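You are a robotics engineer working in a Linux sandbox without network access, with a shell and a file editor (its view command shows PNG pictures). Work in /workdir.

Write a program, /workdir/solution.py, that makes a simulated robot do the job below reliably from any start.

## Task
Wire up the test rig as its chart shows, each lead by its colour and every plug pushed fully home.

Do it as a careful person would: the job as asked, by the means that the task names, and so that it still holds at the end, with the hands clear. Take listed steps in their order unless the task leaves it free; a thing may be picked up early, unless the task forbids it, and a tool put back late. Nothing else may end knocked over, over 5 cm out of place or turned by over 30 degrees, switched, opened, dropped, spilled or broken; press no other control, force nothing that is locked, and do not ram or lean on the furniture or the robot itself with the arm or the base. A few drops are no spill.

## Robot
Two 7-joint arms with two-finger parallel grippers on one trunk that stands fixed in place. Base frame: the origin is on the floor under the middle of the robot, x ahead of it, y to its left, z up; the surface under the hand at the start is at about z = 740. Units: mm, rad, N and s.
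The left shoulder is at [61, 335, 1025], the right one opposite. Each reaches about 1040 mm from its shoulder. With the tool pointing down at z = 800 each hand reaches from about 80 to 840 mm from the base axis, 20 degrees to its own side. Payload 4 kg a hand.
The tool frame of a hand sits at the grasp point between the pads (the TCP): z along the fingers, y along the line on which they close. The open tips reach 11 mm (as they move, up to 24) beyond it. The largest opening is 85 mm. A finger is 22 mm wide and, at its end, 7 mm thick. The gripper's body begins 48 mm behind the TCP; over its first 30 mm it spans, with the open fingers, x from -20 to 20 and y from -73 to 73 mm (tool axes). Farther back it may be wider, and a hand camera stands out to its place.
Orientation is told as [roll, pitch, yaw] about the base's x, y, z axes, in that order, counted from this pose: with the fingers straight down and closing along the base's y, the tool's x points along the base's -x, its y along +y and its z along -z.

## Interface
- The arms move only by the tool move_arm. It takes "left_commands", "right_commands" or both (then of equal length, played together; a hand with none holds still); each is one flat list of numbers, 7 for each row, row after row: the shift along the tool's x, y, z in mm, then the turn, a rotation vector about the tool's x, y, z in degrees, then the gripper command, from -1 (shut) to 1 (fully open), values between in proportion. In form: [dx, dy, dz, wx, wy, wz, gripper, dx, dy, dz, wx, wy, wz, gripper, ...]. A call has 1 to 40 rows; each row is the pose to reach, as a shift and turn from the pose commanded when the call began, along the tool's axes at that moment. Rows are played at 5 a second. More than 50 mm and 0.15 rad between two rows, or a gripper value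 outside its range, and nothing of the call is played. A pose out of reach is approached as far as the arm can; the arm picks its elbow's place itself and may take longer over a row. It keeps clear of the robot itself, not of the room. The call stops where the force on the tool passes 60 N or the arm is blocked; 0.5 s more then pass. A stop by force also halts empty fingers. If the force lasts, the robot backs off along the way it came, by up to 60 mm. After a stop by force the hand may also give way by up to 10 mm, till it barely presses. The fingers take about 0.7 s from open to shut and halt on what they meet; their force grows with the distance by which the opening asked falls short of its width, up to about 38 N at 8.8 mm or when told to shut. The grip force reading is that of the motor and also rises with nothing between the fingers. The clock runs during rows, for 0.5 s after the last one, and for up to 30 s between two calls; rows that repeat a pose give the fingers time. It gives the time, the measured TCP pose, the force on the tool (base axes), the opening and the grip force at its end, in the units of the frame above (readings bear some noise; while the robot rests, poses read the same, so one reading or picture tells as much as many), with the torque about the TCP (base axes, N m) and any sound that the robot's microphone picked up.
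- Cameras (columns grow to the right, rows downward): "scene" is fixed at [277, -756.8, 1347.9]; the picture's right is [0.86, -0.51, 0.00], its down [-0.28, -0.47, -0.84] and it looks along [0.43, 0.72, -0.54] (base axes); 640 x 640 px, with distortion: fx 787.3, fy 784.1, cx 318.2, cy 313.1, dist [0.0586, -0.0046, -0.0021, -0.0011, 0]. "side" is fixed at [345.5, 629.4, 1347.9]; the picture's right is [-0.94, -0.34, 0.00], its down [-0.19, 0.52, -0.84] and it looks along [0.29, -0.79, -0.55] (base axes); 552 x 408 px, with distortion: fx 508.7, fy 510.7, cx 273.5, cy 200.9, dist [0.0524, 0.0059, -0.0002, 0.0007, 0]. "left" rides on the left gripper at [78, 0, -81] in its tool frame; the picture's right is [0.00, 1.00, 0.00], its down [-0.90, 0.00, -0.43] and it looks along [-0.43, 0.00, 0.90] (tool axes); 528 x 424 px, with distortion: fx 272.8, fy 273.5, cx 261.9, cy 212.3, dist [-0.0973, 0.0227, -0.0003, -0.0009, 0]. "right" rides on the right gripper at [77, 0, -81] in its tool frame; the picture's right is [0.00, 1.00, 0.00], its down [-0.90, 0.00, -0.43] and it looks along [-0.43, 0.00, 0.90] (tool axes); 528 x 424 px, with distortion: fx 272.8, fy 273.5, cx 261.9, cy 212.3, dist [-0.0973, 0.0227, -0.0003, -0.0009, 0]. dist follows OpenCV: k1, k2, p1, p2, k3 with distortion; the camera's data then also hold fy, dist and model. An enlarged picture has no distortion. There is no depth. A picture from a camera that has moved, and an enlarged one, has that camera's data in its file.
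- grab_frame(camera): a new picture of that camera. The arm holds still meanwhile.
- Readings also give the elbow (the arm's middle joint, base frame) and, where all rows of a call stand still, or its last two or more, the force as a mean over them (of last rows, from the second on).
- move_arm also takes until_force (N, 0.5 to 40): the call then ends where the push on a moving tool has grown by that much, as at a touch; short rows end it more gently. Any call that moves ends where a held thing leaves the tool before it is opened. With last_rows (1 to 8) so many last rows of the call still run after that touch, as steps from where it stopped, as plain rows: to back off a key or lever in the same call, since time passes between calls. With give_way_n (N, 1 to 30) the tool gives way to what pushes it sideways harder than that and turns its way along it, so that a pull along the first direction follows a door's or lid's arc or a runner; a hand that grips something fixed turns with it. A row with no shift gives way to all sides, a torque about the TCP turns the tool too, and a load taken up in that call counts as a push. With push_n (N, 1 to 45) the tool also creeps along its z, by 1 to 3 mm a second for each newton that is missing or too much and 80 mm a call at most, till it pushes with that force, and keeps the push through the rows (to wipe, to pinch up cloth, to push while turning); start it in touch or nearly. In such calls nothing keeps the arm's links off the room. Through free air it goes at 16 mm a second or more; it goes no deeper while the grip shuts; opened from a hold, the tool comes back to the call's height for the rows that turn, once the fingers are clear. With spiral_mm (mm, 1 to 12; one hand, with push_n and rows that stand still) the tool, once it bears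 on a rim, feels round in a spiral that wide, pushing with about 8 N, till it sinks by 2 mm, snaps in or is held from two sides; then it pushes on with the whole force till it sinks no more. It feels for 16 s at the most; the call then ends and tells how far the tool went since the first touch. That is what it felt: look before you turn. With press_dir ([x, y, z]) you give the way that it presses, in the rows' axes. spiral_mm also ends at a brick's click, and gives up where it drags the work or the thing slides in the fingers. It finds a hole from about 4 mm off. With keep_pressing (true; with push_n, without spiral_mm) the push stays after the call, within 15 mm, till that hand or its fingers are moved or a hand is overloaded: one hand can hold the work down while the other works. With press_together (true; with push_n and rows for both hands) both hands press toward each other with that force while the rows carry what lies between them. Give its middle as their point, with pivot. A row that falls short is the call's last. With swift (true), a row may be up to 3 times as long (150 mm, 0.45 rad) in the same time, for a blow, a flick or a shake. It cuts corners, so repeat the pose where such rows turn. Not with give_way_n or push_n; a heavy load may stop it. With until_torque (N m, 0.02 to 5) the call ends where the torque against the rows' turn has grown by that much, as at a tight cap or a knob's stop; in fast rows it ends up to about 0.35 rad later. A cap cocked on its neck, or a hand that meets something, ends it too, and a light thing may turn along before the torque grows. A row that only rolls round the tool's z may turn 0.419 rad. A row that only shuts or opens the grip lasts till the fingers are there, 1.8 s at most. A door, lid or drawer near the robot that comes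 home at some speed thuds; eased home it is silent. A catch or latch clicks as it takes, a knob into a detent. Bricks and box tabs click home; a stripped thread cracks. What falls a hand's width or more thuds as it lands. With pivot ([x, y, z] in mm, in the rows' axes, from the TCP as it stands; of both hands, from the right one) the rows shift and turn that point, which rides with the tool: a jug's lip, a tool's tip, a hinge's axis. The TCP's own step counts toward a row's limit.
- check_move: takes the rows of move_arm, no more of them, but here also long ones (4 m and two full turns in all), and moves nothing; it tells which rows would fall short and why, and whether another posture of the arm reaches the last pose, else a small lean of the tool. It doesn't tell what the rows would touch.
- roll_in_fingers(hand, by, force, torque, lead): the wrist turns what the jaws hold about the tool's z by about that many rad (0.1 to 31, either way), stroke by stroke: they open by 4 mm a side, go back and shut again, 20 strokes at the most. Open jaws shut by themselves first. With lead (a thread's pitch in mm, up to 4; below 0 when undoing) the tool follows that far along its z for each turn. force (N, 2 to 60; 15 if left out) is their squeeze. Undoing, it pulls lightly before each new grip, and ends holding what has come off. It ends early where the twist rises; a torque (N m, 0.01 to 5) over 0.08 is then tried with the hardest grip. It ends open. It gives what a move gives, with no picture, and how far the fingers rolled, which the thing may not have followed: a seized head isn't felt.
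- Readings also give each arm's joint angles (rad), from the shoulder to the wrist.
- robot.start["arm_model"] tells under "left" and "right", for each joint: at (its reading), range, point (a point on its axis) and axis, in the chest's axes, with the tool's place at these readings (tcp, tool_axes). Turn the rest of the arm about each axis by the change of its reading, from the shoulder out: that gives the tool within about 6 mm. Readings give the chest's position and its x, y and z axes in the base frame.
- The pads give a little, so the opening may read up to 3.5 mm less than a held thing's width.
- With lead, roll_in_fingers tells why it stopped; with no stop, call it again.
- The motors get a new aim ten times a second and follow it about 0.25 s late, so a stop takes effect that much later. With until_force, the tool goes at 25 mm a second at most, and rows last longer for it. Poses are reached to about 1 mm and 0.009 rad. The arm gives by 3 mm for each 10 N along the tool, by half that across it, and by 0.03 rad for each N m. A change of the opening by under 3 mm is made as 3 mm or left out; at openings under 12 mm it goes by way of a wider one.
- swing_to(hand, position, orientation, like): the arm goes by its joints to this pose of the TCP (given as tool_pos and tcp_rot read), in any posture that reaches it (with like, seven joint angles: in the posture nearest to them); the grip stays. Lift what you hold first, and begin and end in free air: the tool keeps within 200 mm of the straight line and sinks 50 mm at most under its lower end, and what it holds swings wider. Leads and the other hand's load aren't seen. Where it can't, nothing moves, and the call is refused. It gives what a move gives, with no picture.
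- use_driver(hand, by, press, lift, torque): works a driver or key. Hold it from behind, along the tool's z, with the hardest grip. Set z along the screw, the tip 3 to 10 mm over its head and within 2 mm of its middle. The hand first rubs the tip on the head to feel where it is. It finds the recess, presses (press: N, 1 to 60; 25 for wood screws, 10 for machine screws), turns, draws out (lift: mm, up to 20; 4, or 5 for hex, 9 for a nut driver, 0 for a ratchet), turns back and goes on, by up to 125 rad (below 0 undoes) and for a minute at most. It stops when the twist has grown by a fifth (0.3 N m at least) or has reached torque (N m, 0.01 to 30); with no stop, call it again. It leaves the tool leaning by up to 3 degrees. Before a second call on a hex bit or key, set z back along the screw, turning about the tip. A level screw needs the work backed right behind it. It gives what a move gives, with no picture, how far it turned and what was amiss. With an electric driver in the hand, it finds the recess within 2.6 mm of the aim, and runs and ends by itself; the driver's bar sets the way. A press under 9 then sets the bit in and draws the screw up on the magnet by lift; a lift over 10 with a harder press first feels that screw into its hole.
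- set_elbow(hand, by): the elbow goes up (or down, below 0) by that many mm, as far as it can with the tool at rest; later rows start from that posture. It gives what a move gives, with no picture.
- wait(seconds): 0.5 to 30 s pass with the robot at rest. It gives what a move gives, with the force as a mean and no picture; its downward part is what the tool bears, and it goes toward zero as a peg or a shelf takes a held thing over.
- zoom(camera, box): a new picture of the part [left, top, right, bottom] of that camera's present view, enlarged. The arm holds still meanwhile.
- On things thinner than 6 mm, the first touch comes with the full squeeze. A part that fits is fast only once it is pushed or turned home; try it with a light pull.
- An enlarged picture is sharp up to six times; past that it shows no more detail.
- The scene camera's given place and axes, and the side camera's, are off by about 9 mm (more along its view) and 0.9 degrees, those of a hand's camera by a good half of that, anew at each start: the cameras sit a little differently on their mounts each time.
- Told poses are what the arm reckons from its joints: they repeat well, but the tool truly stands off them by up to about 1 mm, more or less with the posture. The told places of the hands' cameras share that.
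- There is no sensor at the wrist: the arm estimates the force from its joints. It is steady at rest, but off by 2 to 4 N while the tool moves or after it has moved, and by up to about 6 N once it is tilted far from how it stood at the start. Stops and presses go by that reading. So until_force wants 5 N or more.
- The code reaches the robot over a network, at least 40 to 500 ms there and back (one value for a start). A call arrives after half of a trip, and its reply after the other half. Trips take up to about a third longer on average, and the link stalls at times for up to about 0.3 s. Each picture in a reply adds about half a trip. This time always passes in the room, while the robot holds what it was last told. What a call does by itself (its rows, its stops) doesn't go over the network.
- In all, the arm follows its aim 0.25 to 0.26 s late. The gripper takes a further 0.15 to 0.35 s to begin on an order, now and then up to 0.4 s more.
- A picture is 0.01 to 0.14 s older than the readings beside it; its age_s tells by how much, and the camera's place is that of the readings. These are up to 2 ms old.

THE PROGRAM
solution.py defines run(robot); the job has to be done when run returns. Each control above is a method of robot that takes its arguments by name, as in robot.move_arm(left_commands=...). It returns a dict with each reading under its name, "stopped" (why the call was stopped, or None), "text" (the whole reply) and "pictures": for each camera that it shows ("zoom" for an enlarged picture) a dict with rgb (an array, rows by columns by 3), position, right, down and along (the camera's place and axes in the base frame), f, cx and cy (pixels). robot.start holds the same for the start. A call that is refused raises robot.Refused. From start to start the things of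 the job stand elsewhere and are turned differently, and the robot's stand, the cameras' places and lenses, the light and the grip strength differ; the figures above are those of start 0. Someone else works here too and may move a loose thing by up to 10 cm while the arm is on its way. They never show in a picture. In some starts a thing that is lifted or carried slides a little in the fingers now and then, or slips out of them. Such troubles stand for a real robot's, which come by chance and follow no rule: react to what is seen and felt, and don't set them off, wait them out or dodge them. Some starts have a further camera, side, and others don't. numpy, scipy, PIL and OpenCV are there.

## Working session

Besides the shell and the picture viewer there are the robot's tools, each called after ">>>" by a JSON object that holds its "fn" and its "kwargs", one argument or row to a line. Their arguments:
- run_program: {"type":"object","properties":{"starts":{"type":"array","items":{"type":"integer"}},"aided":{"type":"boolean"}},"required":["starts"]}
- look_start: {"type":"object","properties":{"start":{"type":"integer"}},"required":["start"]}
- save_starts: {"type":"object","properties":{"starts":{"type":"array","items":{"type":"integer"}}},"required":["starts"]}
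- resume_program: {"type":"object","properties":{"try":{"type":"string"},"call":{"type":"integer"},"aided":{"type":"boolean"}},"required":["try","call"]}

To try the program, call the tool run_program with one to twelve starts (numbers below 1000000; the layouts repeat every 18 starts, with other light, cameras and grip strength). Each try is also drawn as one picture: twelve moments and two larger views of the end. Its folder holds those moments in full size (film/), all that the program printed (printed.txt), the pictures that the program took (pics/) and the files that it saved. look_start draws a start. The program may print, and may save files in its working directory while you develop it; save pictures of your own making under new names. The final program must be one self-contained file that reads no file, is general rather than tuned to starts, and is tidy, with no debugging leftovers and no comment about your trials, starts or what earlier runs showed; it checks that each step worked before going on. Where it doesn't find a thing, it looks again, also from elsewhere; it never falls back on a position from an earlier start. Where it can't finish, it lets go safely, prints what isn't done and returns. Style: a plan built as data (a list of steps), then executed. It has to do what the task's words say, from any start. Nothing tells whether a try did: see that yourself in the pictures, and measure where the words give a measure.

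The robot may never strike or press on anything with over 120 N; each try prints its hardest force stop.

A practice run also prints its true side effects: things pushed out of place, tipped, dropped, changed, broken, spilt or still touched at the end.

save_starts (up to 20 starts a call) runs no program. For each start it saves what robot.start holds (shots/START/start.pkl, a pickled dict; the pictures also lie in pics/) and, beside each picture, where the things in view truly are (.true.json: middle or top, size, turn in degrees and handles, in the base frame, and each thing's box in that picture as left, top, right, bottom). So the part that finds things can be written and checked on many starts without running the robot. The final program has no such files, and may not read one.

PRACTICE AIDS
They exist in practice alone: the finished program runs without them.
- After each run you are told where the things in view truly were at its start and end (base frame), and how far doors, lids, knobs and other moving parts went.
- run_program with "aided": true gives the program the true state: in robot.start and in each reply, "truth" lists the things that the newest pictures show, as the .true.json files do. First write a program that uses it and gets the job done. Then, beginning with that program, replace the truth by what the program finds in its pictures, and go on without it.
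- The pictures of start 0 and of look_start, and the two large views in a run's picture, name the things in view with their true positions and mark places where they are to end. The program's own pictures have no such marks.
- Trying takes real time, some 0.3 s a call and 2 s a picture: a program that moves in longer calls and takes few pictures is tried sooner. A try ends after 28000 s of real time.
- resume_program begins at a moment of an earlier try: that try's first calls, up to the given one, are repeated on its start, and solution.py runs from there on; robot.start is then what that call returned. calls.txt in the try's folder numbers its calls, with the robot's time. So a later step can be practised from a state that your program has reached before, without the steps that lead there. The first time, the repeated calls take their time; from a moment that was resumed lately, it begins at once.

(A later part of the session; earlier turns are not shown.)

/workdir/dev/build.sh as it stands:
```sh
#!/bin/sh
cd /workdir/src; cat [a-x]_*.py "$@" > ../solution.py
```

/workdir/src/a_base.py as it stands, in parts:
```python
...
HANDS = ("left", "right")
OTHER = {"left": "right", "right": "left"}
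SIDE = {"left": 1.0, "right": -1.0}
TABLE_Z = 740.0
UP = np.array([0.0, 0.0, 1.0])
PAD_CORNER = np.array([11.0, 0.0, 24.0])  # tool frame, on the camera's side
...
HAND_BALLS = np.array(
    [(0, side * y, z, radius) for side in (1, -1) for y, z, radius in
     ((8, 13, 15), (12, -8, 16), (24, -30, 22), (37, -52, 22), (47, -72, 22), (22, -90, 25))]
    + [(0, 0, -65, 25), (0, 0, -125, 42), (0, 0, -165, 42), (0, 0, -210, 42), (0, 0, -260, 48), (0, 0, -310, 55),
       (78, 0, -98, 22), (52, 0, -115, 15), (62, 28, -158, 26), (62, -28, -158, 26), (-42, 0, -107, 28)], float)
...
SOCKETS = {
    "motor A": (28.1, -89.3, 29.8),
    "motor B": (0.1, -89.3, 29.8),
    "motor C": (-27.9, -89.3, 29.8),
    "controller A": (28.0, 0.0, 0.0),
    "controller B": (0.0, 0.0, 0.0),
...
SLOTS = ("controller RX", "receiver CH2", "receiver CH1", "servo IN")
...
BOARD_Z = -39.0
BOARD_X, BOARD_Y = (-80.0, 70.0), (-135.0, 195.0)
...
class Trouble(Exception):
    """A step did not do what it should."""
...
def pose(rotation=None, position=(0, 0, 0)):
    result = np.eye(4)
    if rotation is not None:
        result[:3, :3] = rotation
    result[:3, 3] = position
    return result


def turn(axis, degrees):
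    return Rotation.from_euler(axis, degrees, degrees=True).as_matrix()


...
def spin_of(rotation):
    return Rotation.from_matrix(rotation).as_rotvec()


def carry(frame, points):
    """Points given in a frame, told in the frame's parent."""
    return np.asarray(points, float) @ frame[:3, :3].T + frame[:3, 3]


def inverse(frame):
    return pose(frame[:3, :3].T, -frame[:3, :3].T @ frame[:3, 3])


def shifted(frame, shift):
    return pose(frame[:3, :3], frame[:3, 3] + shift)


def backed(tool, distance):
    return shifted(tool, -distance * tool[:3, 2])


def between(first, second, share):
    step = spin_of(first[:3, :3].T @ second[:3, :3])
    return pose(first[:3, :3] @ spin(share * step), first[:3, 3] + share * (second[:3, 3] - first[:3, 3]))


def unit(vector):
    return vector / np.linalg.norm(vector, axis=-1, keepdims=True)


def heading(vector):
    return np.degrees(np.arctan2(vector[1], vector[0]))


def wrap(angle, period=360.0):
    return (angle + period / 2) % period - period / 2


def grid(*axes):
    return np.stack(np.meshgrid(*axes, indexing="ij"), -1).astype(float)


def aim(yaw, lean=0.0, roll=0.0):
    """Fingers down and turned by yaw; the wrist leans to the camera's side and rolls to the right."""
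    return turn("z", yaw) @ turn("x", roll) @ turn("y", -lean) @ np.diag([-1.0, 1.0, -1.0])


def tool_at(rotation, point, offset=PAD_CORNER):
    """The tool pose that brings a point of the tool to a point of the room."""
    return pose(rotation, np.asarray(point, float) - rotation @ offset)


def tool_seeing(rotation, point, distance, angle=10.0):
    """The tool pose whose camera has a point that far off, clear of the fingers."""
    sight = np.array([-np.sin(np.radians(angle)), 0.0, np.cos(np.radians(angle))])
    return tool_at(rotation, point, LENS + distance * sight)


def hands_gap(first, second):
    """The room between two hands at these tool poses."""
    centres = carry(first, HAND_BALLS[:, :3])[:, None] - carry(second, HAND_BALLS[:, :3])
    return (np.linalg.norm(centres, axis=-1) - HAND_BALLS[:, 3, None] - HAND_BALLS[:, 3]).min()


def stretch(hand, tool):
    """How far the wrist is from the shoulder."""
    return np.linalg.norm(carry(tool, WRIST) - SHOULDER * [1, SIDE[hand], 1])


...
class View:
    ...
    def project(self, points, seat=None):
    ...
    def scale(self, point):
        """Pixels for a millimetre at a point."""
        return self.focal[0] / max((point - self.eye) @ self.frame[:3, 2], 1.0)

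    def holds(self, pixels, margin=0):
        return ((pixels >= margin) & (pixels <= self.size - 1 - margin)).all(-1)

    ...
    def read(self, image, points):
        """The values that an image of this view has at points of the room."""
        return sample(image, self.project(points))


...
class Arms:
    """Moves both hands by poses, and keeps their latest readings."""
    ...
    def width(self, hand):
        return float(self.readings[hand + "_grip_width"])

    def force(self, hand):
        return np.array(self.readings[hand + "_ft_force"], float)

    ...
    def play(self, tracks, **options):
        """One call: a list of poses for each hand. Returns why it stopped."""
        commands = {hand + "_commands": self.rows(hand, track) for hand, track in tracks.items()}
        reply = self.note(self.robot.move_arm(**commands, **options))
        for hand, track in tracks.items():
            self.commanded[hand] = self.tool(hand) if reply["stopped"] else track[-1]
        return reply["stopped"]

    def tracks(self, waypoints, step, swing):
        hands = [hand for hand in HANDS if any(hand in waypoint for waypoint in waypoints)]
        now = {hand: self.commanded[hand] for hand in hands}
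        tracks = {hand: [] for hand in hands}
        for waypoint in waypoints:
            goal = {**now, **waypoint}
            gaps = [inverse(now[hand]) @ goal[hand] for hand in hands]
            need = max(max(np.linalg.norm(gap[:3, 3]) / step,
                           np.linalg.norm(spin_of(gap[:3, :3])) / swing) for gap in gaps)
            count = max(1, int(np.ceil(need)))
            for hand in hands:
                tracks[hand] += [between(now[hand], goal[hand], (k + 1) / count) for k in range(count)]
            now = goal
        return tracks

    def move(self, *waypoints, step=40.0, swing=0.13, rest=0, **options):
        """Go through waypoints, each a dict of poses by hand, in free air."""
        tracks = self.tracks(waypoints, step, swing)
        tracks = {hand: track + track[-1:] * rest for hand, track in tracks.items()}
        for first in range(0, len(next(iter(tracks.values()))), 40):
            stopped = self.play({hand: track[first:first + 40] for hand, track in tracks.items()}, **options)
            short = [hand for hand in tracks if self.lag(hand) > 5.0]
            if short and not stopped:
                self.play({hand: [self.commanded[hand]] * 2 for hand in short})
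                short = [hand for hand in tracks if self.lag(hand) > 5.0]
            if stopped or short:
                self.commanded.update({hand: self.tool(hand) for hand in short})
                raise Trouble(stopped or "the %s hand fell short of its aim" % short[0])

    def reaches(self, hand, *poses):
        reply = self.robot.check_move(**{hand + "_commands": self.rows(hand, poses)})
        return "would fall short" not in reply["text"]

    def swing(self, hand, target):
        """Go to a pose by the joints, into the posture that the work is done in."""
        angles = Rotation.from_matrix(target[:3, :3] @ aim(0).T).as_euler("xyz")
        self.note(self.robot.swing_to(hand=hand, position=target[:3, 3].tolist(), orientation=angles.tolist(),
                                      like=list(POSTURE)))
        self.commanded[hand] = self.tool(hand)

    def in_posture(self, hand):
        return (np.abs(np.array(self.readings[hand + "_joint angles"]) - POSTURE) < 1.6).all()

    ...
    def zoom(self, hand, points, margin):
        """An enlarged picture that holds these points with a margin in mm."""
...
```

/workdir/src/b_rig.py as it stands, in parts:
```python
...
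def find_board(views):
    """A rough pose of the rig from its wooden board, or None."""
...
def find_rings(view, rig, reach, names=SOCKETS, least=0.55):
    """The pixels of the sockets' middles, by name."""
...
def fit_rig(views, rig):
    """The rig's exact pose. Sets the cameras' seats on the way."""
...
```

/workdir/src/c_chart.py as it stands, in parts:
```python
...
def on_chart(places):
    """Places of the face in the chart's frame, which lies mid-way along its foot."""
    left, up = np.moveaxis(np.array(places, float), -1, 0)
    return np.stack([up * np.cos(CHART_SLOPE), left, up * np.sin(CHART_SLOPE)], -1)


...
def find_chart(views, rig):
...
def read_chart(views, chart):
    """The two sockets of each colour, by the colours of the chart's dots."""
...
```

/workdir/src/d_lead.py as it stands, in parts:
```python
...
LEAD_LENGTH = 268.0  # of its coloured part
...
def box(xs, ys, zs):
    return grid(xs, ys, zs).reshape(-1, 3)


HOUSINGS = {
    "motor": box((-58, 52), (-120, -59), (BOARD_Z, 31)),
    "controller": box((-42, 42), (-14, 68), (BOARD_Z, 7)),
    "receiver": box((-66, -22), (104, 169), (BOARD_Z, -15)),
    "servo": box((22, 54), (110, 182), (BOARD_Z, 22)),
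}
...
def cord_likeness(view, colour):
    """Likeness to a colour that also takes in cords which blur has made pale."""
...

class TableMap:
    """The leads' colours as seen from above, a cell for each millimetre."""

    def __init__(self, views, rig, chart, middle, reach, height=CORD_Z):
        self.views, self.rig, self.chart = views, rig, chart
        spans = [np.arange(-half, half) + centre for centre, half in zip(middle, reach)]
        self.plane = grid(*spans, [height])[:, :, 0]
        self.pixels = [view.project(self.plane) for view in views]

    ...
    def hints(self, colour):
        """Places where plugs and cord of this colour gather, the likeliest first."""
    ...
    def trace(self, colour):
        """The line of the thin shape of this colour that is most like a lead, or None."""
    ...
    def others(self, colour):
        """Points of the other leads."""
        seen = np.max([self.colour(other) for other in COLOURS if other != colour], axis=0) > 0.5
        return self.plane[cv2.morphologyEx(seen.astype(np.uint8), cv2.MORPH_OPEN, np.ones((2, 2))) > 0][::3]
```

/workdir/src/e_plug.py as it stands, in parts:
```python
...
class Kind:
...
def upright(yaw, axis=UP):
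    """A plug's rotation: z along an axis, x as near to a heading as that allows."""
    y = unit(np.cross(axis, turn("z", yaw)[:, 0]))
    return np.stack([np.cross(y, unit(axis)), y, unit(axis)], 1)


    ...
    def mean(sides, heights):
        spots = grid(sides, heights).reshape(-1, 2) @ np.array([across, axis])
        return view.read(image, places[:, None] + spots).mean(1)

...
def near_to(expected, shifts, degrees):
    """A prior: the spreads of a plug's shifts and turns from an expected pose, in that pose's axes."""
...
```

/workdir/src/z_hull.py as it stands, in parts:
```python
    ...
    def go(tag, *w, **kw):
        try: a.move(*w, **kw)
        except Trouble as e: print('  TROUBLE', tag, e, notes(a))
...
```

```bash
cd /workdir; cat > src/f_poses.py <<'E'
# --------------------------------------------------------------------------
# Where the hands go
# --------------------------------------------------------------------------

HUB = np.array([560.0, 0.0, 990.0])  # where plugs pass from hand to hand, in free air
TRAVEL_Z = 960.0
OPEN = 26.0
STRETCH = (295.0, 700.0)


def inward(hand, degrees):
    """The yaw that points a hand's fingers toward the other side."""
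    return -SIDE[hand] * degrees


def rest_pose(hand):
    return pose(aim(inward(hand, 25), 35), [500, SIDE[hand] * 270, 1020])


def raised(tool):
    return shifted(tool, UP * max(0.0, TRAVEL_Z - tool[2, 3]))


def within_reach(hand, *tools):
    return all(STRETCH[0] < stretch(hand, tool) < STRETCH[1] for tool in tools)


def grip_on(kind, lean=50.0):
    """The tool's pose in a plug's frame: the pads on its body, clear of its front."""
    return tool_at(aim(0, lean), [-1.0, 0.0, 6.5 if kind.flat else 8.0])


def squared(held):
    """A plug's pose in the tool's frame, once the pads have centred it and set it straight."""
    axis, across = unit(held[:3, 2] * [1, 0, 1]), np.array([0.0, 1.0, 0.0])
    return pose(np.stack([np.cross(across, axis), across, axis], 1), held[:3, 3] * [1, 0, 1])


def holds_well(kind, held):
    """Whether the pads have enough of a plug, and leave its front free."""
    tool = inverse(held)
    ahead, _, height = carry(tool, PAD_CORNER)
    lean = np.arctan2(tool[0, 2], -tool[2, 2])
    covered = kind.length - height - (ahead / np.tan(lean) if ahead > 0 else -ahead * np.tan(lean))
    return height > 2.5 and covered > 6.0 and 30 < np.degrees(lean) < 66


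class Room:
    """The rig and the chart, as points that the hands keep away from."""

    def __init__(self, rig, chart, wired):
        blocks = [(BOARD_X, BOARD_Y, (BOARD_Z, BOARD_Z))] + [zip(c.min(0), c.max(0)) for c in HOUSINGS.values()]
        blocks += [((-45, 45), (-100, 170), (0, 110))] * wired
        points = [carry(rig, box(*[np.linspace(low, high, int((high - low) / 8) + 2) for low, high in block]))
                  for block in blocks]
        face = grid(np.arange(-210, 211, 10), np.arange(0, 301, 10)).reshape(-1, 2)
        self.tree = cKDTree(np.vstack(points + [carry(chart, on_chart(face))]))

    def gap(self, tool):
        return (self.tree.query(carry(tool, HAND_BALLS[:, :3]))[0] - HAND_BALLS[:, 3]).min()


def cord_grips(line, others, room):
    """Tool poses that pinch a lying cord, each with its cost: near the bend and clear of all else is best."""
    middle = len(line) // 2
    outward = unit(2 * line[middle] - line[middle - 40] - line[middle + 40] + 1e-6)
    out = line[middle - 20:middle + 21] @ outward
    bend = middle - 20 + int(round(np.nonzero(out > out.max() - 3)[0].mean()))
    grips = []
    for offset in (0, -5, 5, -10, 10, -16, 16, -24, 24, -34, 34):
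        spot, along = line[bend + offset] * [1, 1, 0] + UP * TABLE_Z, line[bend + offset + 8] - line[bend + offset - 8]
        strangers = np.vstack([others, line[:bend + offset - 35], line[bend + offset + 35:]])
        for yaw in (heading(along), heading(-along)):
            near = np.abs((strangers - spot) @ turn("z", yaw))
            crowded = ((near[:, 0] < 13) & (near[:, 1] < 21)).sum() > 1
            for lean in (30, 15):
                tool = tool_at(aim(yaw, lean), spot - turn("z", yaw)[:, 0])
                cost = abs(offset) + (30 - lean) / 3 + max(0, abs(yaw) - 55) / 2 + 100 * crowded
                if abs(yaw) < 125 and room.gap(tool) > 2:
                    grips.append((cost, tool))
    return sorted(grips, key=lambda grip: grip[0])


def plug_grips(hand, kind, plug, yaw, lean):
    """Tool poses that take a hanging plug from about a heading, the best fitting first."""
    twist = np.clip(wrap(heading(plug[:3, 0]) - yaw, 180), -25, 25)
    turns = (twist, twist / 2) if kind.flat else [inward(hand, more) for more in (0, 10, 20, -12)]
    for share in (1.0, 0.5, 0.0):
        axis = share * plug[:3, 2] + (1 - share) * UP
        for change in turns:
            for more in (0, 6, -6):
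                yield pose(upright(yaw + change, axis), plug[:3, 3]) @ grip_on(kind, lean + more)


def watch_poses(hand, point, room, other):
    """Poses from which an empty hand sees a point of the rig from low down and from its own side."""
    tools = [tool_seeing(aim(inward(hand, yaw), lean), point, distance, angle)
             for yaw in (55, 65, 45, 72) for distance in (330, 390) for lean, angle in ((48, 20), (40, 28), (30, 28))]
    return [tool for tool in tools if within_reach(hand, tool) and room.gap(tool) > 20 and hands_gap(tool, other) > 25]


E
cat > src/g_job.py <<'E'
# --------------------------------------------------------------------------
# The steps of the job
# --------------------------------------------------------------------------

class Lead:
    """A lead, its two sockets by the hand that serves each, and how far it has come."""

    def __init__(self, colour, ends):
        self.colour = colour
        self.kind = FLAT if ends[0] in SLOTS else ROUND
        self.sockets = dict(zip(HANDS, sorted(ends, key=lambda name: -SOCKETS[name][1])))
        self.seen_at = None  # where it last lay
        self.by_cord = None  # the hand that holds its cord
        self.held = {}  # by hand: the plug's pose in the tool's frame
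        self.home = set()  # the hands whose plugs are fully in
        self.loose = set()  # the hands whose plugs stand in their sockets, not fully in
        self.setbacks = 0


class Job:
    def __init__(self, robot):
        self.arms = Arms(robot)
        self.rig = self.chart = self.table = self.lead = None
        self.leads = []
        self.setbacks = 0
        self.inspected = False

    def socket(self, name):
        return self.rig @ pose(None, SOCKETS[name])

    def room(self):
        return Room(self.rig, self.chart, any(lead.home for lead in self.leads))

    def travel(self, goals, **options):
        """Take hands to poses by a way that is high over the table and keeps them apart."""
        arms = self.arms
        rise = {hand: raised(arms.commanded[hand]) for hand in goals}
        over = {hand: raised(goal) for hand, goal in goals.items()}
        apart = {hand: shifted(rise[hand], [-20, SIDE[hand] * 70, 0]) for hand in goals}
        routes = [[rise, over, goals], [apart, over, goals]]
        routes += [[rise, {hand: over[hand]}, over, goals] for hand in goals]
        arms.move(*max(routes, key=lambda route: min(arms.gap(*route), 15.0)), step=45, **options)

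    def stand_clear(self):
        self.travel({hand: rest_pose(hand) for hand in HANDS})

    # ---- looking around

    def overview(self, shift=(0, 0, 0), lean=5):
        goals = {hand: pose(aim(0, lean), np.array([520, SIDE[hand] * 190, 1040]) + np.multiply(shift, [1, SIDE[hand], 1]))
                 for hand in HANDS}
        for hand in HANDS:
            if not self.arms.in_posture(hand):
                self.arms.swing(hand, shifted(goals[hand], [-60, SIDE[hand] * 60, 0]))
        self.travel(goals, rest=1)
        return [self.arms.look(hand) for hand in HANDS]

    def survey_rig(self):
        """Find the board, then measure the sockets from several sides with both cameras."""
        for shift in ((0, 0, 0), (70, -40, 30), (-40, 60, 40)):
            self.wide = self.overview(shift)
            rig = find_board(self.wide)
            if rig is not None:
                break
        else:
            raise Trouble("the rig is not in sight")
        spots = {"left": carry(rig, [0, 165, 0]), "right": carry(rig, [0, -95, 10])}
        points = carry(rig, list(SOCKETS.values()))
        points, yaw, views = {"left": points[3:], "right": points[:7]}, heading(rig[:3, 0]), []
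        for turns, lean, far in (((30, 25), 8, 250), ((-25, -30), 8, 250), ((-35, 35), 38, 230), ((0, 0), 38, 250)):
            far += 15 * self.setbacks
            self.arms.move({hand: tool_seeing(aim(yaw + change, lean), spots[hand], far)
                            for hand, change in zip(HANDS, turns)}, step=45, rest=1)
            views += [self.arms.zoom(hand, points[hand], 22) for hand in HANDS]
        self.rig = fit_rig(views, rig)

    def read_wiring(self):
        place = np.array([-80, 20, 240]) + self.setbacks * np.array([12, -10, -8])
        self.arms.move({hand: pose(aim(0, 46), carry(self.rig, place + [0, SIDE[hand] * 140, 0])) for hand in HANDS},
                       step=45, rest=1)
        views = [self.arms.look(hand) for hand in HANDS]
        self.chart = find_chart(views, self.rig)
        leads = [Lead(colour, ends) for colour, ends in read_chart(views, self.chart).items()]
        self.leads = sorted(leads, key=lambda lead: (
            lead.kind.flat, SOCKETS[lead.sockets["right"]][1], -SOCKETS[lead.sockets["right"]][0]))
        self.map_table(self.wide + views)
        for lead in self.leads:
            print("%s: %s to %s" % (lead.colour, lead.sockets["right"], lead.sockets["left"]))

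    def map_table(self, views):
        self.table = TableMap(views, self.rig, self.chart, (640, -30), (340, 520))

    def look_at_lead(self, lead, place):
        """Look closely, and again if only a part shows. Returns the lead's line and the map, or None."""
        for _ in range(3):
            hand = "left" if place[1] > self.rig[1, 3] + 20 else "right"
            aims = [tool_seeing(aim(0, lean), place, 250) for lean in (10, 22, 34, 0)]
            tool = next((tool for tool in aims if within_reach(hand, tool)), None)
            if tool is None:
                return None
            self.arms.opening.update({hand: 24.0, OTHER[hand]: OPEN})
            self.travel({hand: tool, OTHER[hand]: rest_pose(OTHER[hand])}, rest=1)
            view = self.arms.zoom(hand, place, 140)
            table = TableMap([view], self.rig, self.chart, place[:2], (220, 220))
            line = table.trace(lead.colour)
            if line is None:
                return None
            if 0.85 < len(line) / LEAD_LENGTH < 1.3 and view.holds(view.project(line), 10).all():
                return line, table
            place = line.mean(0)
        return None

    def find_lead(self, lead):
        for shift in (None, (0, 0, 0), (60, 110, 0)):
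            if shift is not None:
                self.map_table(self.overview(shift))
            places = [lead.seen_at] if shift is None and lead.seen_at is not None else self.table.hints(lead.colour)
            for place in places:
                found = self.look_at_lead(lead, place)
                if found:
                    lead.seen_at = found[0].mean(0)
                    return found
        raise Trouble("the %s lead is not in sight" % lead.colour)

    # ---- getting a plug into each hand

    def pick_up(self, lead):
        """Pinch the cord at its bend and lift it, so that both plugs hang free."""
        arms = self.arms
        line, table = self.find_lead(lead)
        hand = table.views[0].hand
        grips = [tool for _, tool in cord_grips(line, table.others(lead.colour), self.room())
                 if within_reach(hand, tool)]
        down = next((tool for tool in grips[:8] if arms.reaches(hand, shifted(tool, 55 * UP), tool)), None)
        if down is None:
            raise Trouble("the %s lead lies where it can't be gripped" % lead.colour)
        spot = carry(down, PAD_CORNER)
        arms.move({hand: shifted(down, 55 * UP)}, rest=1)
        shift = cord_shift(arms.zoom(hand, spot, 50), lead.colour, line[np.linalg.norm(line - spot, axis=1) < 45])
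        if shift is None:
            raise Trouble("the %s lead is no longer where it was" % lead.colour)
        down = shifted(down, shift)
        arms.move({hand: shifted(down, 14 * UP)}, step=25)
        arms.play(arms.tracks([{hand: shifted(down, 3 * UP)}, {hand: shifted(down, -5 * UP)}], 2, 0.1), until_force=5)
        if carry(arms.tool(hand), PAD_CORNER)[2] > TABLE_Z + 3.5:
            raise Trouble("the fingers met something over the table")
        if not 0.15 < arms.grip(hand, 0) < 6:
            raise Trouble("the fingers did not get the %s cord" % lead.colour)
        lead.by_cord = hand
        to_plugs = unit((line[0] + line[-1]) / 2 - spot) * [1, 1, 0]
        lifted = shifted(arms.commanded[hand], 90 * to_plugs + 210 * UP)
        high = shifted(between(lifted, self.hang_pose(lead), 0.4), 60 * UP)
        arms.move({hand: shifted(arms.commanded[hand], 50 * to_plugs + 100 * UP)}, {hand: lifted}, step=30)
        arms.move({hand: high})

    def hang_pose(self, lead):
        hand = lead.by_cord
        yaw = inward(hand, 45)
        return tool_at(aim(yaw, 30, inward(hand, 20)), HUB + turn("z", yaw) @ [-15, 0, 124 if lead.kind.flat else 132])

    def take(self, lead, hand, guess, lean, choose):
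        """Close in on a hanging plug, looking again till it hangs still in front of the fingers, and grip it."""
        arms, kind, yaw = self.arms, lead.kind, heading(guess[:3, 0])
        other = arms.commanded[OTHER[hand]]
        for back, aside, reach in ((75, 0, 60), (110, 35, 100), (110, -25, 100)):
            arms.move({hand: backed(guess @ pose(None, [0, SIDE[hand] * aside, 0]) @ grip_on(kind, lean), back)}, rest=1)
            view = arms.zoom(hand, carry(guess, [0, 0, 8]), reach)
            plug = choose(find_plugs(view, lead.colour, kind, guess, reach))
            if plug is not None:
                break
        else:
            raise Trouble("no %s plug hangs in sight" % lead.colour)
        for look in range(7):
            grip = next((tool for tool in plug_grips(hand, kind, plug, yaw, lean)
                         if hands_gap(tool, other) > 4 and stretch(hand, backed(tool, 40)) > STRETCH[0]), None)
            if grip is None:
                raise Trouble("the %s plug hangs where it can't be taken" % lead.colour)
            aside = np.linalg.norm((inverse(grip) @ arms.commanded[hand])[:2, 3])
            if look and aside < 5.0 and moved < 3.0:
                break
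            arms.move(*[{hand: backed(grip, back)} for back in ((70, 40) if aside > 20 else (40,))], step=25, rest=1)
            view = arms.zoom(hand, carry(plug, [0, 0, 6]), 32)
            again = min(find_plugs(view, lead.colour, kind, plug, 25), default=None,
                        key=lambda found: np.linalg.norm(found[:3, 3] - plug[:3, 3]))
            if again is None:
                raise Trouble("the %s plug has left the view" % lead.colour)
            moved = np.linalg.norm(np.cross(again[:3, 3] - plug[:3, 3], unit(plug[:3, 3] - view.eye)))
            plug = again
        else:
            raise Trouble("the %s plug does not come to rest" % lead.colour)
        arms.move({hand: backed(grip, 20)}, {hand: grip}, step=12, rest=1)
        if abs(arms.grip(hand, 0) - kind.width) > 1.8:
            arms.grip(hand, OPEN)
            arms.move({hand: backed(grip, 50)}, step=20)
            raise Trouble("the fingers did not get the %s plug" % lead.colour)
        lead.held[hand] = squared(inverse(arms.tool(hand)) @ plug)

    def let_go(self, hand, opening=OPEN):
        self.arms.grip(hand, opening)
        self.arms.move({hand: backed(self.arms.commanded[hand], 45)}, step=15)

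    def take_first(self, lead):
        """The free hand takes the plug that hangs farther from the hand that holds the cord."""
        holder, hand = lead.by_cord, OTHER[lead.by_cord]
        guess, far = pose(upright(inward(hand, 45)), HUB), turn("z", inward(holder, 45))[:, 0]
        self.arms.opening[hand] = OPEN
        self.arms.move({holder: self.hang_pose(lead), hand: backed(guess @ grip_on(lead.kind), 75)}, rest=6)
        self.take(lead, hand, guess, 50, lambda plugs: max(plugs, key=lambda plug: plug[:3, 3] @ far, default=None))
        lead.by_cord = None
        self.let_go(holder)

    def take_second(self, lead):
        """The other plug now hangs from the first: below it if the cord is thin, beside it if it is stiff."""
        arms, (holder,) = self.arms, lead.held
        hand = OTHER[holder]
        if lead.kind.flat:
            hold = tool_at(aim(0, 8, inward(holder, 20)), HUB + [0, SIDE[holder] * 20, 75])
            guess, lean = pose(upright(inward(hand, 8)), HUB + [0, 0, -90]), 46
        else:
            hold = pose(upright(inward(holder, 45)), HUB) @ inverse(lead.held[holder])
            toward = -turn("z", inward(hand, 45))[:, 0]
            guess, lean = pose(upright(inward(hand, 58), UP + 0.22 * toward), HUB + 45 * toward - 58 * UP), 44
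        arms.opening[hand] = OPEN
        aside = shifted(arms.commanded[hand], [-40, SIDE[hand] * 110, -40])
        arms.move({hand: aside}, {holder: hold, hand: backed(guess @ grip_on(lead.kind, lean), 75)}, rest=4)
        corner = carry(hold, PAD_CORNER)
        self.take(lead, hand, guess, lean, lambda plugs: min(
            (plug for plug in plugs if np.linalg.norm(plug[:3, 3] - corner) > 28),
            key=lambda plug: plug[2, 3], default=None))

    def fit_held(self, lead, hand, views, shifts, degrees):
        """The pose in the room of the plug in a hand, or None if the views do not agree on one."""
        expected = self.arms.tool(hand) @ squared(lead.held[hand])
        prior, fits = near_to(expected, shifts, degrees), []
        for ahead, up, tilt in ((0, 0, 0), (0, -5, 0), (4, 0, -12), (-4, 0, 12), (0, 5, 0), (5, -4, 0), (-5, -4, 0)):
            fits.append(fit_plug(views, lead.colour, lead.kind, expected @ pose(turn("y", tilt), [ahead, 0, up]), prior))
            if all(agree.sum() > max(25, 0.6 * len(agree)) for agree in fits[-1][1]):
                break
        plug, agreement = max(fits, key=lambda fit: sum(np.sqrt(agree.sum()) for agree in fit[1]))
        return plug if all(agree.sum() > max(12, 0.3 * len(agree)) for agree in agreement) else None

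    def measure_plugs(self, lead):
        """Hold the plugs side by side, and see with both cameras how each sits in its fingers."""
        arms = self.arms
        places = {hand: pose(upright(inward(hand, 45)), HUB + [0, SIDE[hand] * 55, 0]) for hand in HANDS}
        arms.move({hand: places[hand] @ inverse(lead.held[hand]) for hand in HANDS}, step=30, rest=1)
        for hand in HANDS:
            views = [arms.zoom(eye, carry(places[hand], [0, 0, 5]), 26) for eye in HANDS]
            plug = self.fit_held(lead, hand, views, (8, 0.7, 8), (1.5, 15, 2))
            if plug is None or not holds_well(lead.kind, inverse(arms.tool(hand)) @ plug):
                del lead.held[hand]
                self.let_go(hand)
                raise Trouble("the %s plug sits badly in the %s hand" % (lead.colour, hand))
            lead.held[hand] = inverse(arms.tool(hand)) @ plug

    # ---- plugging in

    def seat_of(self, lead, hand):
        """The pose of a hand's plug when it is home."""
        yaw = 0 if lead.kind.flat else inward(hand, 45 if hand == "right" else 25)
        return self.socket(lead.sockets[hand]) @ pose(turn("z", yaw))

    def over_socket(self, lead, hand, height):
        """The tool pose that has the plug's tip at a height over its socket."""
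        return shifted(self.seat_of(lead, hand), UP * (height + lead.kind.nose)) @ inverse(lead.held[hand])

    def socket_views(self, name):
        """A view from each hand, each shifted so that the socket lies just where it is seen."""
        point, views, rings = self.socket(name)[:3, 3], [], 0
        for hand in HANDS:
            view = self.arms.zoom(hand, point + 16 * UP, 27)
            for pixel in find_rings(view, self.rig, 3.0, [name]).values():
                view.centre, rings = view.centre + pixel - view.project(point), rings + 1
            views.append(view)
        return views, rings

    def bring_over(self, lead, hand):
        """Bring a plug over its socket, and the other hand to where it sees that from the side."""
        arms, other = self.arms, OTHER[hand]
        hover, socket = self.over_socket(lead, hand, 6), self.socket(lead.sockets[hand])
        if other in lead.held:
            beside = socket @ pose(turn("z", inward(other, 45)), [-40, 135, 60] if lead.kind.flat else [-20, 105, 55])
            watch = beside @ inverse(lead.held[other])
            above = {hand: shifted(hover, [-30, 0, 100]), other: shifted(watch, [-30, 0, 70])}
            arms.move(above, {hand: shifted(hover, 25 * UP), other: shifted(watch, 10 * UP)}, step=35)
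        else:
            choices = watch_poses(other, socket[:3, 3], self.room(), hover)
            if not choices:
                raise Trouble("there is no place from which to see %s" % lead.sockets[hand])
            watch = choices[3 * lead.setbacks % len(choices) if lead.loose else 0]
            arms.move({other: shifted(arms.commanded[other], [-40, SIDE[other] * 50, 30])},
                      {hand: shifted(hover, 40 * UP), other: watch}, step=35)
        arms.move({hand: hover, other: watch}, step=15, rest=1)

    def settle(self, hand, target, point):
        """Correct a hand's pose till a point of its tool is where it should be."""
        arms = self.arms
        for _ in range(4):
            error = target @ inverse(arms.tool(hand))
            if np.linalg.norm((carry(target, point) - carry(arms.tool(hand), point))[:2]) < 0.3:
                return
            arms.play({hand: [error @ arms.commanded[hand]] * 2})

    def press(self, lead, hand):
        """Push a plug straight down, step by step, and ease off. Returns whether it snapped home."""
        arms, tip = self.arms, carry(lead.held[hand], lead.kind.tip)
        start, asked, idle = arms.tool(hand), arms.commanded[hand], arms.force(hand)[2]
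        level, arms.heard = self.socket(lead.sockets[hand])[2, 3], ""
        for _ in range(24):
            tool = arms.tool(hand)
            depth, push = level - carry(tool, tip)[2], arms.force(hand)[2] - idle
            if "snap" in arms.heard or push > (11 if depth < 2.5 else 36) or depth > lead.kind.nose + 2.5:
                break
            goal = shifted(start, UP * (carry(tool, tip)[2] - carry(start, tip)[2] - 3.0))
            if arms.play({hand: [between(arms.commanded[hand], goal @ inverse(tool) @ arms.commanded[hand], 0.8)]}):
                break
        arms.play({hand: [shifted(asked, UP * (arms.tool(hand)[2, 3] - start[2, 3]))] * 2})
        return "snap" in arms.heard

    def plug_in(self, lead, hand):
        """Line the plug up with its socket by sight, press it home and let go."""
        arms, name = self.arms, lead.sockets[hand]
        self.bring_over(lead, hand)
        for _ in range(6):
            views, rings = self.socket_views(name)
            plug = self.fit_held(lead, hand, views, (3, 1.5, 3), (1.5, 5, 2))
            if plug is None or not rings:
                raise Trouble("the %s plug and %s can't be seen together" % (lead.colour, name))
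            lead.held[hand] = inverse(arms.tool(hand)) @ plug
            if np.linalg.norm((inverse(self.over_socket(lead, hand, 6)) @ arms.tool(hand))[:3, 3]) < 3.5:
                low = self.over_socket(lead, hand, 1.5)
                arms.move({hand: low}, rest=1)
                self.settle(hand, low, carry(lead.held[hand], lead.kind.tip))
                if self.press(lead, hand):
                    del lead.held[hand]
                    lead.home.add(hand)
                    return self.let_go(hand, lead.kind.width + 6.5)
            arms.move({hand: self.over_socket(lead, hand, 6)}, step=8, rest=1)
        raise Trouble("the %s plug does not go into %s" % (lead.colour, name))

    def standing(self, lead, hand, views):
        """How high a plug stands out of its socket, or None if the views show none there."""
        seat = self.seat_of(lead, hand)
        fits = [fit_plug(views, lead.colour, lead.kind, shifted(seat, height * UP), near_to(seat, (1, 1, 20), (3, 3, 3)))
                for height in (0, 4)]
        plug, agreement = max(fits, key=lambda fit: sum(agree.sum() for agree in fit[1]))
        return plug[2, 3] - seat[2, 3] if max(agree.sum() for agree in agreement) > 30 else None

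    def inspect(self):
        """Look at every plug that was pushed in, from both sides."""
        middle, room = carry(self.rig, [-10, 40, 10]), self.room()
        goals = {}
        for hand in HANDS:
            goals[hand] = tool_seeing(aim(inward(hand, 50), 40), carry(self.rig, [-10, 40 + SIDE[hand] * 60, 10]), 370, 22)
        self.travel(goals, rest=1)
        for group in (ROUND, FLAT):
            leads = [lead for lead in self.leads if lead.kind is group]
            points = [self.socket(name)[:3, 3] + 10 * UP for lead in leads for name in lead.sockets.values()]
            views = [self.arms.zoom(hand, points, 22) for hand in HANDS]
            for lead in leads:
                for hand in HANDS:
                    print(lead.colour, hand, self.standing(lead, hand, views))
        self.inspected = True

    # ---- after a setback

    def take_stock(self):
        """Find out what the hands still hold, and move them out of whatever they touch."""
        arms, lead = self.arms, self.lead
        for hand in HANDS:
            arms.commanded[hand] = arms.tool(hand)
            if lead and hand in lead.held and abs(arms.width(hand) - lead.kind.width) > 1.8:
                del lead.held[hand]
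            if lead and hand == lead.by_cord and arms.width(hand) < 0.15:
                lead.by_cord = None
        for hand in HANDS:
            if lead and (hand in lead.held or hand == lead.by_cord):
                if arms.commanded[hand][2, 3] < TRAVEL_Z:
                    arms.move({hand: shifted(arms.commanded[hand], 25 * UP)}, step=10)
            elif arms.opening[hand] < 15 or arms.commanded[hand][2, 3] < 850:
                self.let_go(hand)


E
cat > src/h_plan.py <<'E'
# --------------------------------------------------------------------------
# The plan
# --------------------------------------------------------------------------

SETBACKS = 5  # borne for each lead, and for the survey


def steps_for(lead):
    """The steps that are left for a lead, as (lead, action, further arguments)."""
    steps = []
    if not lead.home:
        if not lead.held:
            steps += [(lead, Job.pick_up)] * (not lead.by_cord) + [(lead, Job.take_first)]
        steps += [(lead, Job.take_second)] * (len(lead.held) < 2) + [(lead, Job.measure_plugs)]
    elif len(lead.home) + len(lead.held) < 2:
        return []
    return steps + [(lead, Job.plug_in, hand) for hand in ("right", "left") if hand not in lead.home]


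def make_plan(job):
    if not job.leads:
        return [(None, Job.survey_rig), (None, Job.read_wiring)] if job.setbacks < SETBACKS else []
    plan = [step for lead in job.leads if lead.setbacks < SETBACKS for step in steps_for(lead)]
    return plan + [(None, Job.inspect), (None, Job.stand_clear)] * (not job.inspected)


def execute(job, plan):
    for lead, action, *arguments in plan:
        job.lead = lead
        action(job, *([lead] if lead else []), *arguments)


def run(robot):
    job = Job(robot)
    while plan := make_plan(job):
        try:
            execute(job, plan)
        except (Trouble, robot.Refused) as trouble:
            print("setback:", trouble)
            (job.lead or job).setbacks += 1
            if job.setbacks >= SETBACKS or job.lead and job.lead.setbacks >= SETBACKS:
                return
            job.take_stock()
E
python3 - <<'E'
s=open('/workdir/src/a_base.py').read()
s=s.replace('''    def move(self, *waypoints, step=40.0, swing=0.13, rest=0, **options):
        """Go through waypoints, each a dict of poses by hand, in free air."""
''','''    def gap(self, *waypoints):
        """The least room between the hands on the way through waypoints."""
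        tracks = self.tracks([{**self.commanded, **waypoints[0]}, *waypoints[1:]], 20.0, 0.08)
        return min(hands_gap(left, right) for left, right in zip(tracks["left"], tracks["right"]))

    def move(self, *waypoints, step=40.0, swing=0.13, rest=0, **options):
        """Go through waypoints, each a dict of poses by hand, in free air."""
        if self.gap(*waypoints) < min(self.gap({}) - 3.0, 0.0):
            raise Trouble("the hands would touch")
''')
s=s.replace('''            count = max(1, int(np.ceil(need)))
''','''            count = int(np.ceil(need - 1e-6)) or int(waypoint is waypoints[-1])
''')
open('/workdir/src/a_base.py','w').write(s)
s=open('/workdir/src/d_lead.py').read()
s=s.replace('''class TableMap:''','''def cord_shift(view, colour, points):
    """The small shift that lays points of a cord onto it in a new view, or None if there is none."""
    image = cv2.GaussianBlur(cord_likeness(view, colour), (0, 0), 1.2 * view.scale(points[0]))
    points = points[view.holds(view.project(points), 20)]
    shifts = box(np.arange(-8, 8.1, 0.5), np.arange(-8, 8.1, 0.5), [0])
    scores = view.read(image, shifts[:, None] + points).sum(1) / max(len(points), 30)
    best = (scores - 0.004 * np.linalg.norm(shifts, axis=1)).argmax()
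    return shifts[best] if scores[best] > 0.45 else None


class TableMap:''')
open('/workdir/src/d_lead.py','w').write(s)
E
cat > src/y_dbg.py <<'E'
import pickle, functools, traceback
np.set_printoptions(precision=1, suppress=True, linewidth=200)
DBG = dict(n=0, step='', job=None, calls=0)
def _t(): return DBG['job'].arms.readings['time_s']
def keep(name, v, extra=None):
    pickle.dump(dict(extra=extra, pic=dict(rgb=v.rgb, right=v.told[:3,0], down=v.told[:3,1], along=v.told[:3,2], position=v.told[:3,3], f=v.focal[0], fy=v.focal[1], cx=v.centre[0], cy=v.centre[1], dist=v.dist), hand=v.hand, tools=v.tools, widths=v.widths, white=v.camera.white, seat=v.camera.seat), open(name + '.pkl', 'wb'))
    return v
def tplugs(a, colour):
    return [(np.array(t['centre']), t['yaw'], t['tilt']) for t in a.readings.get('truth', []) if t['name'] == colour + ' plug']
def notes(a):
    return [l[:260] for l in a.readings.get('text', '').split('\n') if not l.startswith(('left_', 'right_', 'chest', 'time')) and 'joints allow' not in l]
def _view(self, hand, picture, _old=Arms.view):
    v = _old(self, hand, picture); DBG['n'] += 1; job = DBG['job']; c = job.lead.colour if job.lead else ''
    return keep('%03d_%s_%s_%s' % (DBG['n'], c, DBG['step'], hand), v, dict(truth=tplugs(self, c), colour=c, rig=job.rig, chart=job.chart, held=dict(job.lead.held) if job.lead else None, sockets=job.lead.sockets if job.lead else None))
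Arms.view = _view
def _note(self, reply, _old=Arms.note):
    r = _old(self, reply); DBG['calls'] += 1
    n = [l for l in notes(self) if l and not l.startswith(('stops so far', 'Picture', 'picture'))]
    if n and (reply.get('stopped') or 'heard' in reply.get('text', '') or 'reach' in reply.get('text', '')): print('      ! c%d' % DBG['calls'], n)
    if DBG.get('press'):
        job, hand = DBG['job'], DBG['press']; lead = job.lead; p = self.tool(hand) @ lead.held[hand]; s = job.seat_of(lead, hand)
        print('        tip', (carry(p, lead.kind.tip) - s[:3, 3]).round(2), 'rot', np.degrees(spin_of(p[:3, :3] @ s[:3, :3].T)), 'F', self.force(hand), 'cmd', self.commanded[hand][:3, 3] - self.tool(hand)[:3, 3], self.width(hand))
    return r
Arms.note = _note
def _init(self, robot, _old=Job.__init__):
    _old(self, robot); DBG['job'] = self
Job.__init__ = _init
def _wrap(name, top):
    old = getattr(Job, name)
    @functools.wraps(old)
    def f(self, *a, **k):
        if top:
            DBG['step'] = name.replace('_', '') + ''.join(x[0].upper() for x in a if isinstance(x, str))
            print('[%.0f s c%d p%d] %s %s %s' % (_t(), DBG['calls'], DBG['n'], name, self.lead.colour if self.lead else '', [x for x in a if isinstance(x, str)]), 'w', self.arms.width('left'), self.arms.width('right'))
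        if name == 'press': DBG['press'] = a[1]
        if name == 'settle': DBG['press'] = a[0]
        try: r = old(self, *a, **k)
        finally: DBG['press'] = None
        if name == 'fit_held' and r is not None:
            t = inverse(r) @ self.arms.tool(a[1]); tr = min(tplugs(self.arms, a[0].colour), key=lambda p: np.linalg.norm(p[0] - r[:3, 3]), default=None)
            print('    held', a[1], 'corner', carry(t, PAD_CORNER), 'lean %.1f' % np.degrees(np.arctan2(t[0, 2], -t[2, 2])), 'agree', DBG['agree'], 'err', tr and carry(r, [0, 0, 5.5]) - tr[0])
        elif name == 'fit_held': print('    held NONE', DBG['agree'])
        if name == 'socket_views': print('    rings', r[1])
        if name == 'survey_rig': print('    rig', self.rig[:3, 3], heading(self.rig[:3, 0]))
        return r
    setattr(Job, name, f)
for _n in dir(Job):
    if _n in ('survey_rig', 'read_wiring', 'pick_up', 'take_first', 'take_second', 'measure_plugs', 'plug_in', 'inspect', 'take_stock', 'stand_clear', 'lay_down', 'unplug', 'push_home', 'relocate_rig', 'drag_clear'): _wrap(_n, True)
    if _n in ('press', 'settle', 'fit_held', 'socket_views'): _wrap(_n, False)
def fit_plug(*a, _old=fit_plug, **k):
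    r = _old(*a, **k); DBG['agree'] = ['%d/%d' % (x.sum(), len(x)) for x in r[1]]; return r
def find_plugs(view, colour, kind, guess, reach, _old=find_plugs):
    r = _old(view, colour, kind, guess, reach); tr = tplugs(DBG['job'].arms, colour); R = turn('z', heading(guess[:3, 0])).T
    print('    p%d plugs' % DBG['n'], [(R @ (p[:3, 3] - guess[:3, 3]), 'tilt', R @ p[:3, 2] * 57, 'yaw %d' % wrap(heading(p[:3, 0]) - heading(guess[:3, 0])), 'err', min((R @ (carry(p, [0, 0, 5.5]) - t[0]) for t in tr), key=np.linalg.norm, default=None)) for p in r], 'true', [R @ (t[0] - guess[:3, 3] - [0, 0, 5.5]) for t in tr] if len(r) < 1 else '')
    return r
def cord_shift(*a, _old=cord_shift):
    r = _old(*a); print('    cord shift', r, 'at', a[2].mean(0)); return r
def cord_grips(*a, _old=cord_grips):
    r = _old(*a); print('    line', len(a[0]), 'grips', [(round(c), round(heading(-t[:3, 0]))) for c, t in r[:3]]); return r
def _grip(self, hand, opening, _old=Arms.grip):
    w = _old(self, hand, opening); print('    grip', hand, opening, '->', w, 'corner', carry(self.tool(hand), PAD_CORNER)); return w
Arms.grip = _grip
def _move(self, *w, _old=Arms.move, **k):
    g = self.gap(*w)
    if g < 8: print('    gap %.1f' % g)
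    try: return _old(self, *w, **k)
    except Trouble as e:
        print('    MOVE', e, traceback.extract_stack()[-2].name, traceback.extract_stack()[-2].lineno, [(h, w[-1][h][:3, 3] - self.tool(h)[:3, 3], round(stretch(h, w[-1][h])), np.array(self.readings[h + '_joint angles'])) for h in w[-1]]); raise
Arms.move = _move
E
dev/build.sh y_dbg.py; python3 -c "import solution"
```

```text
(no output)
```

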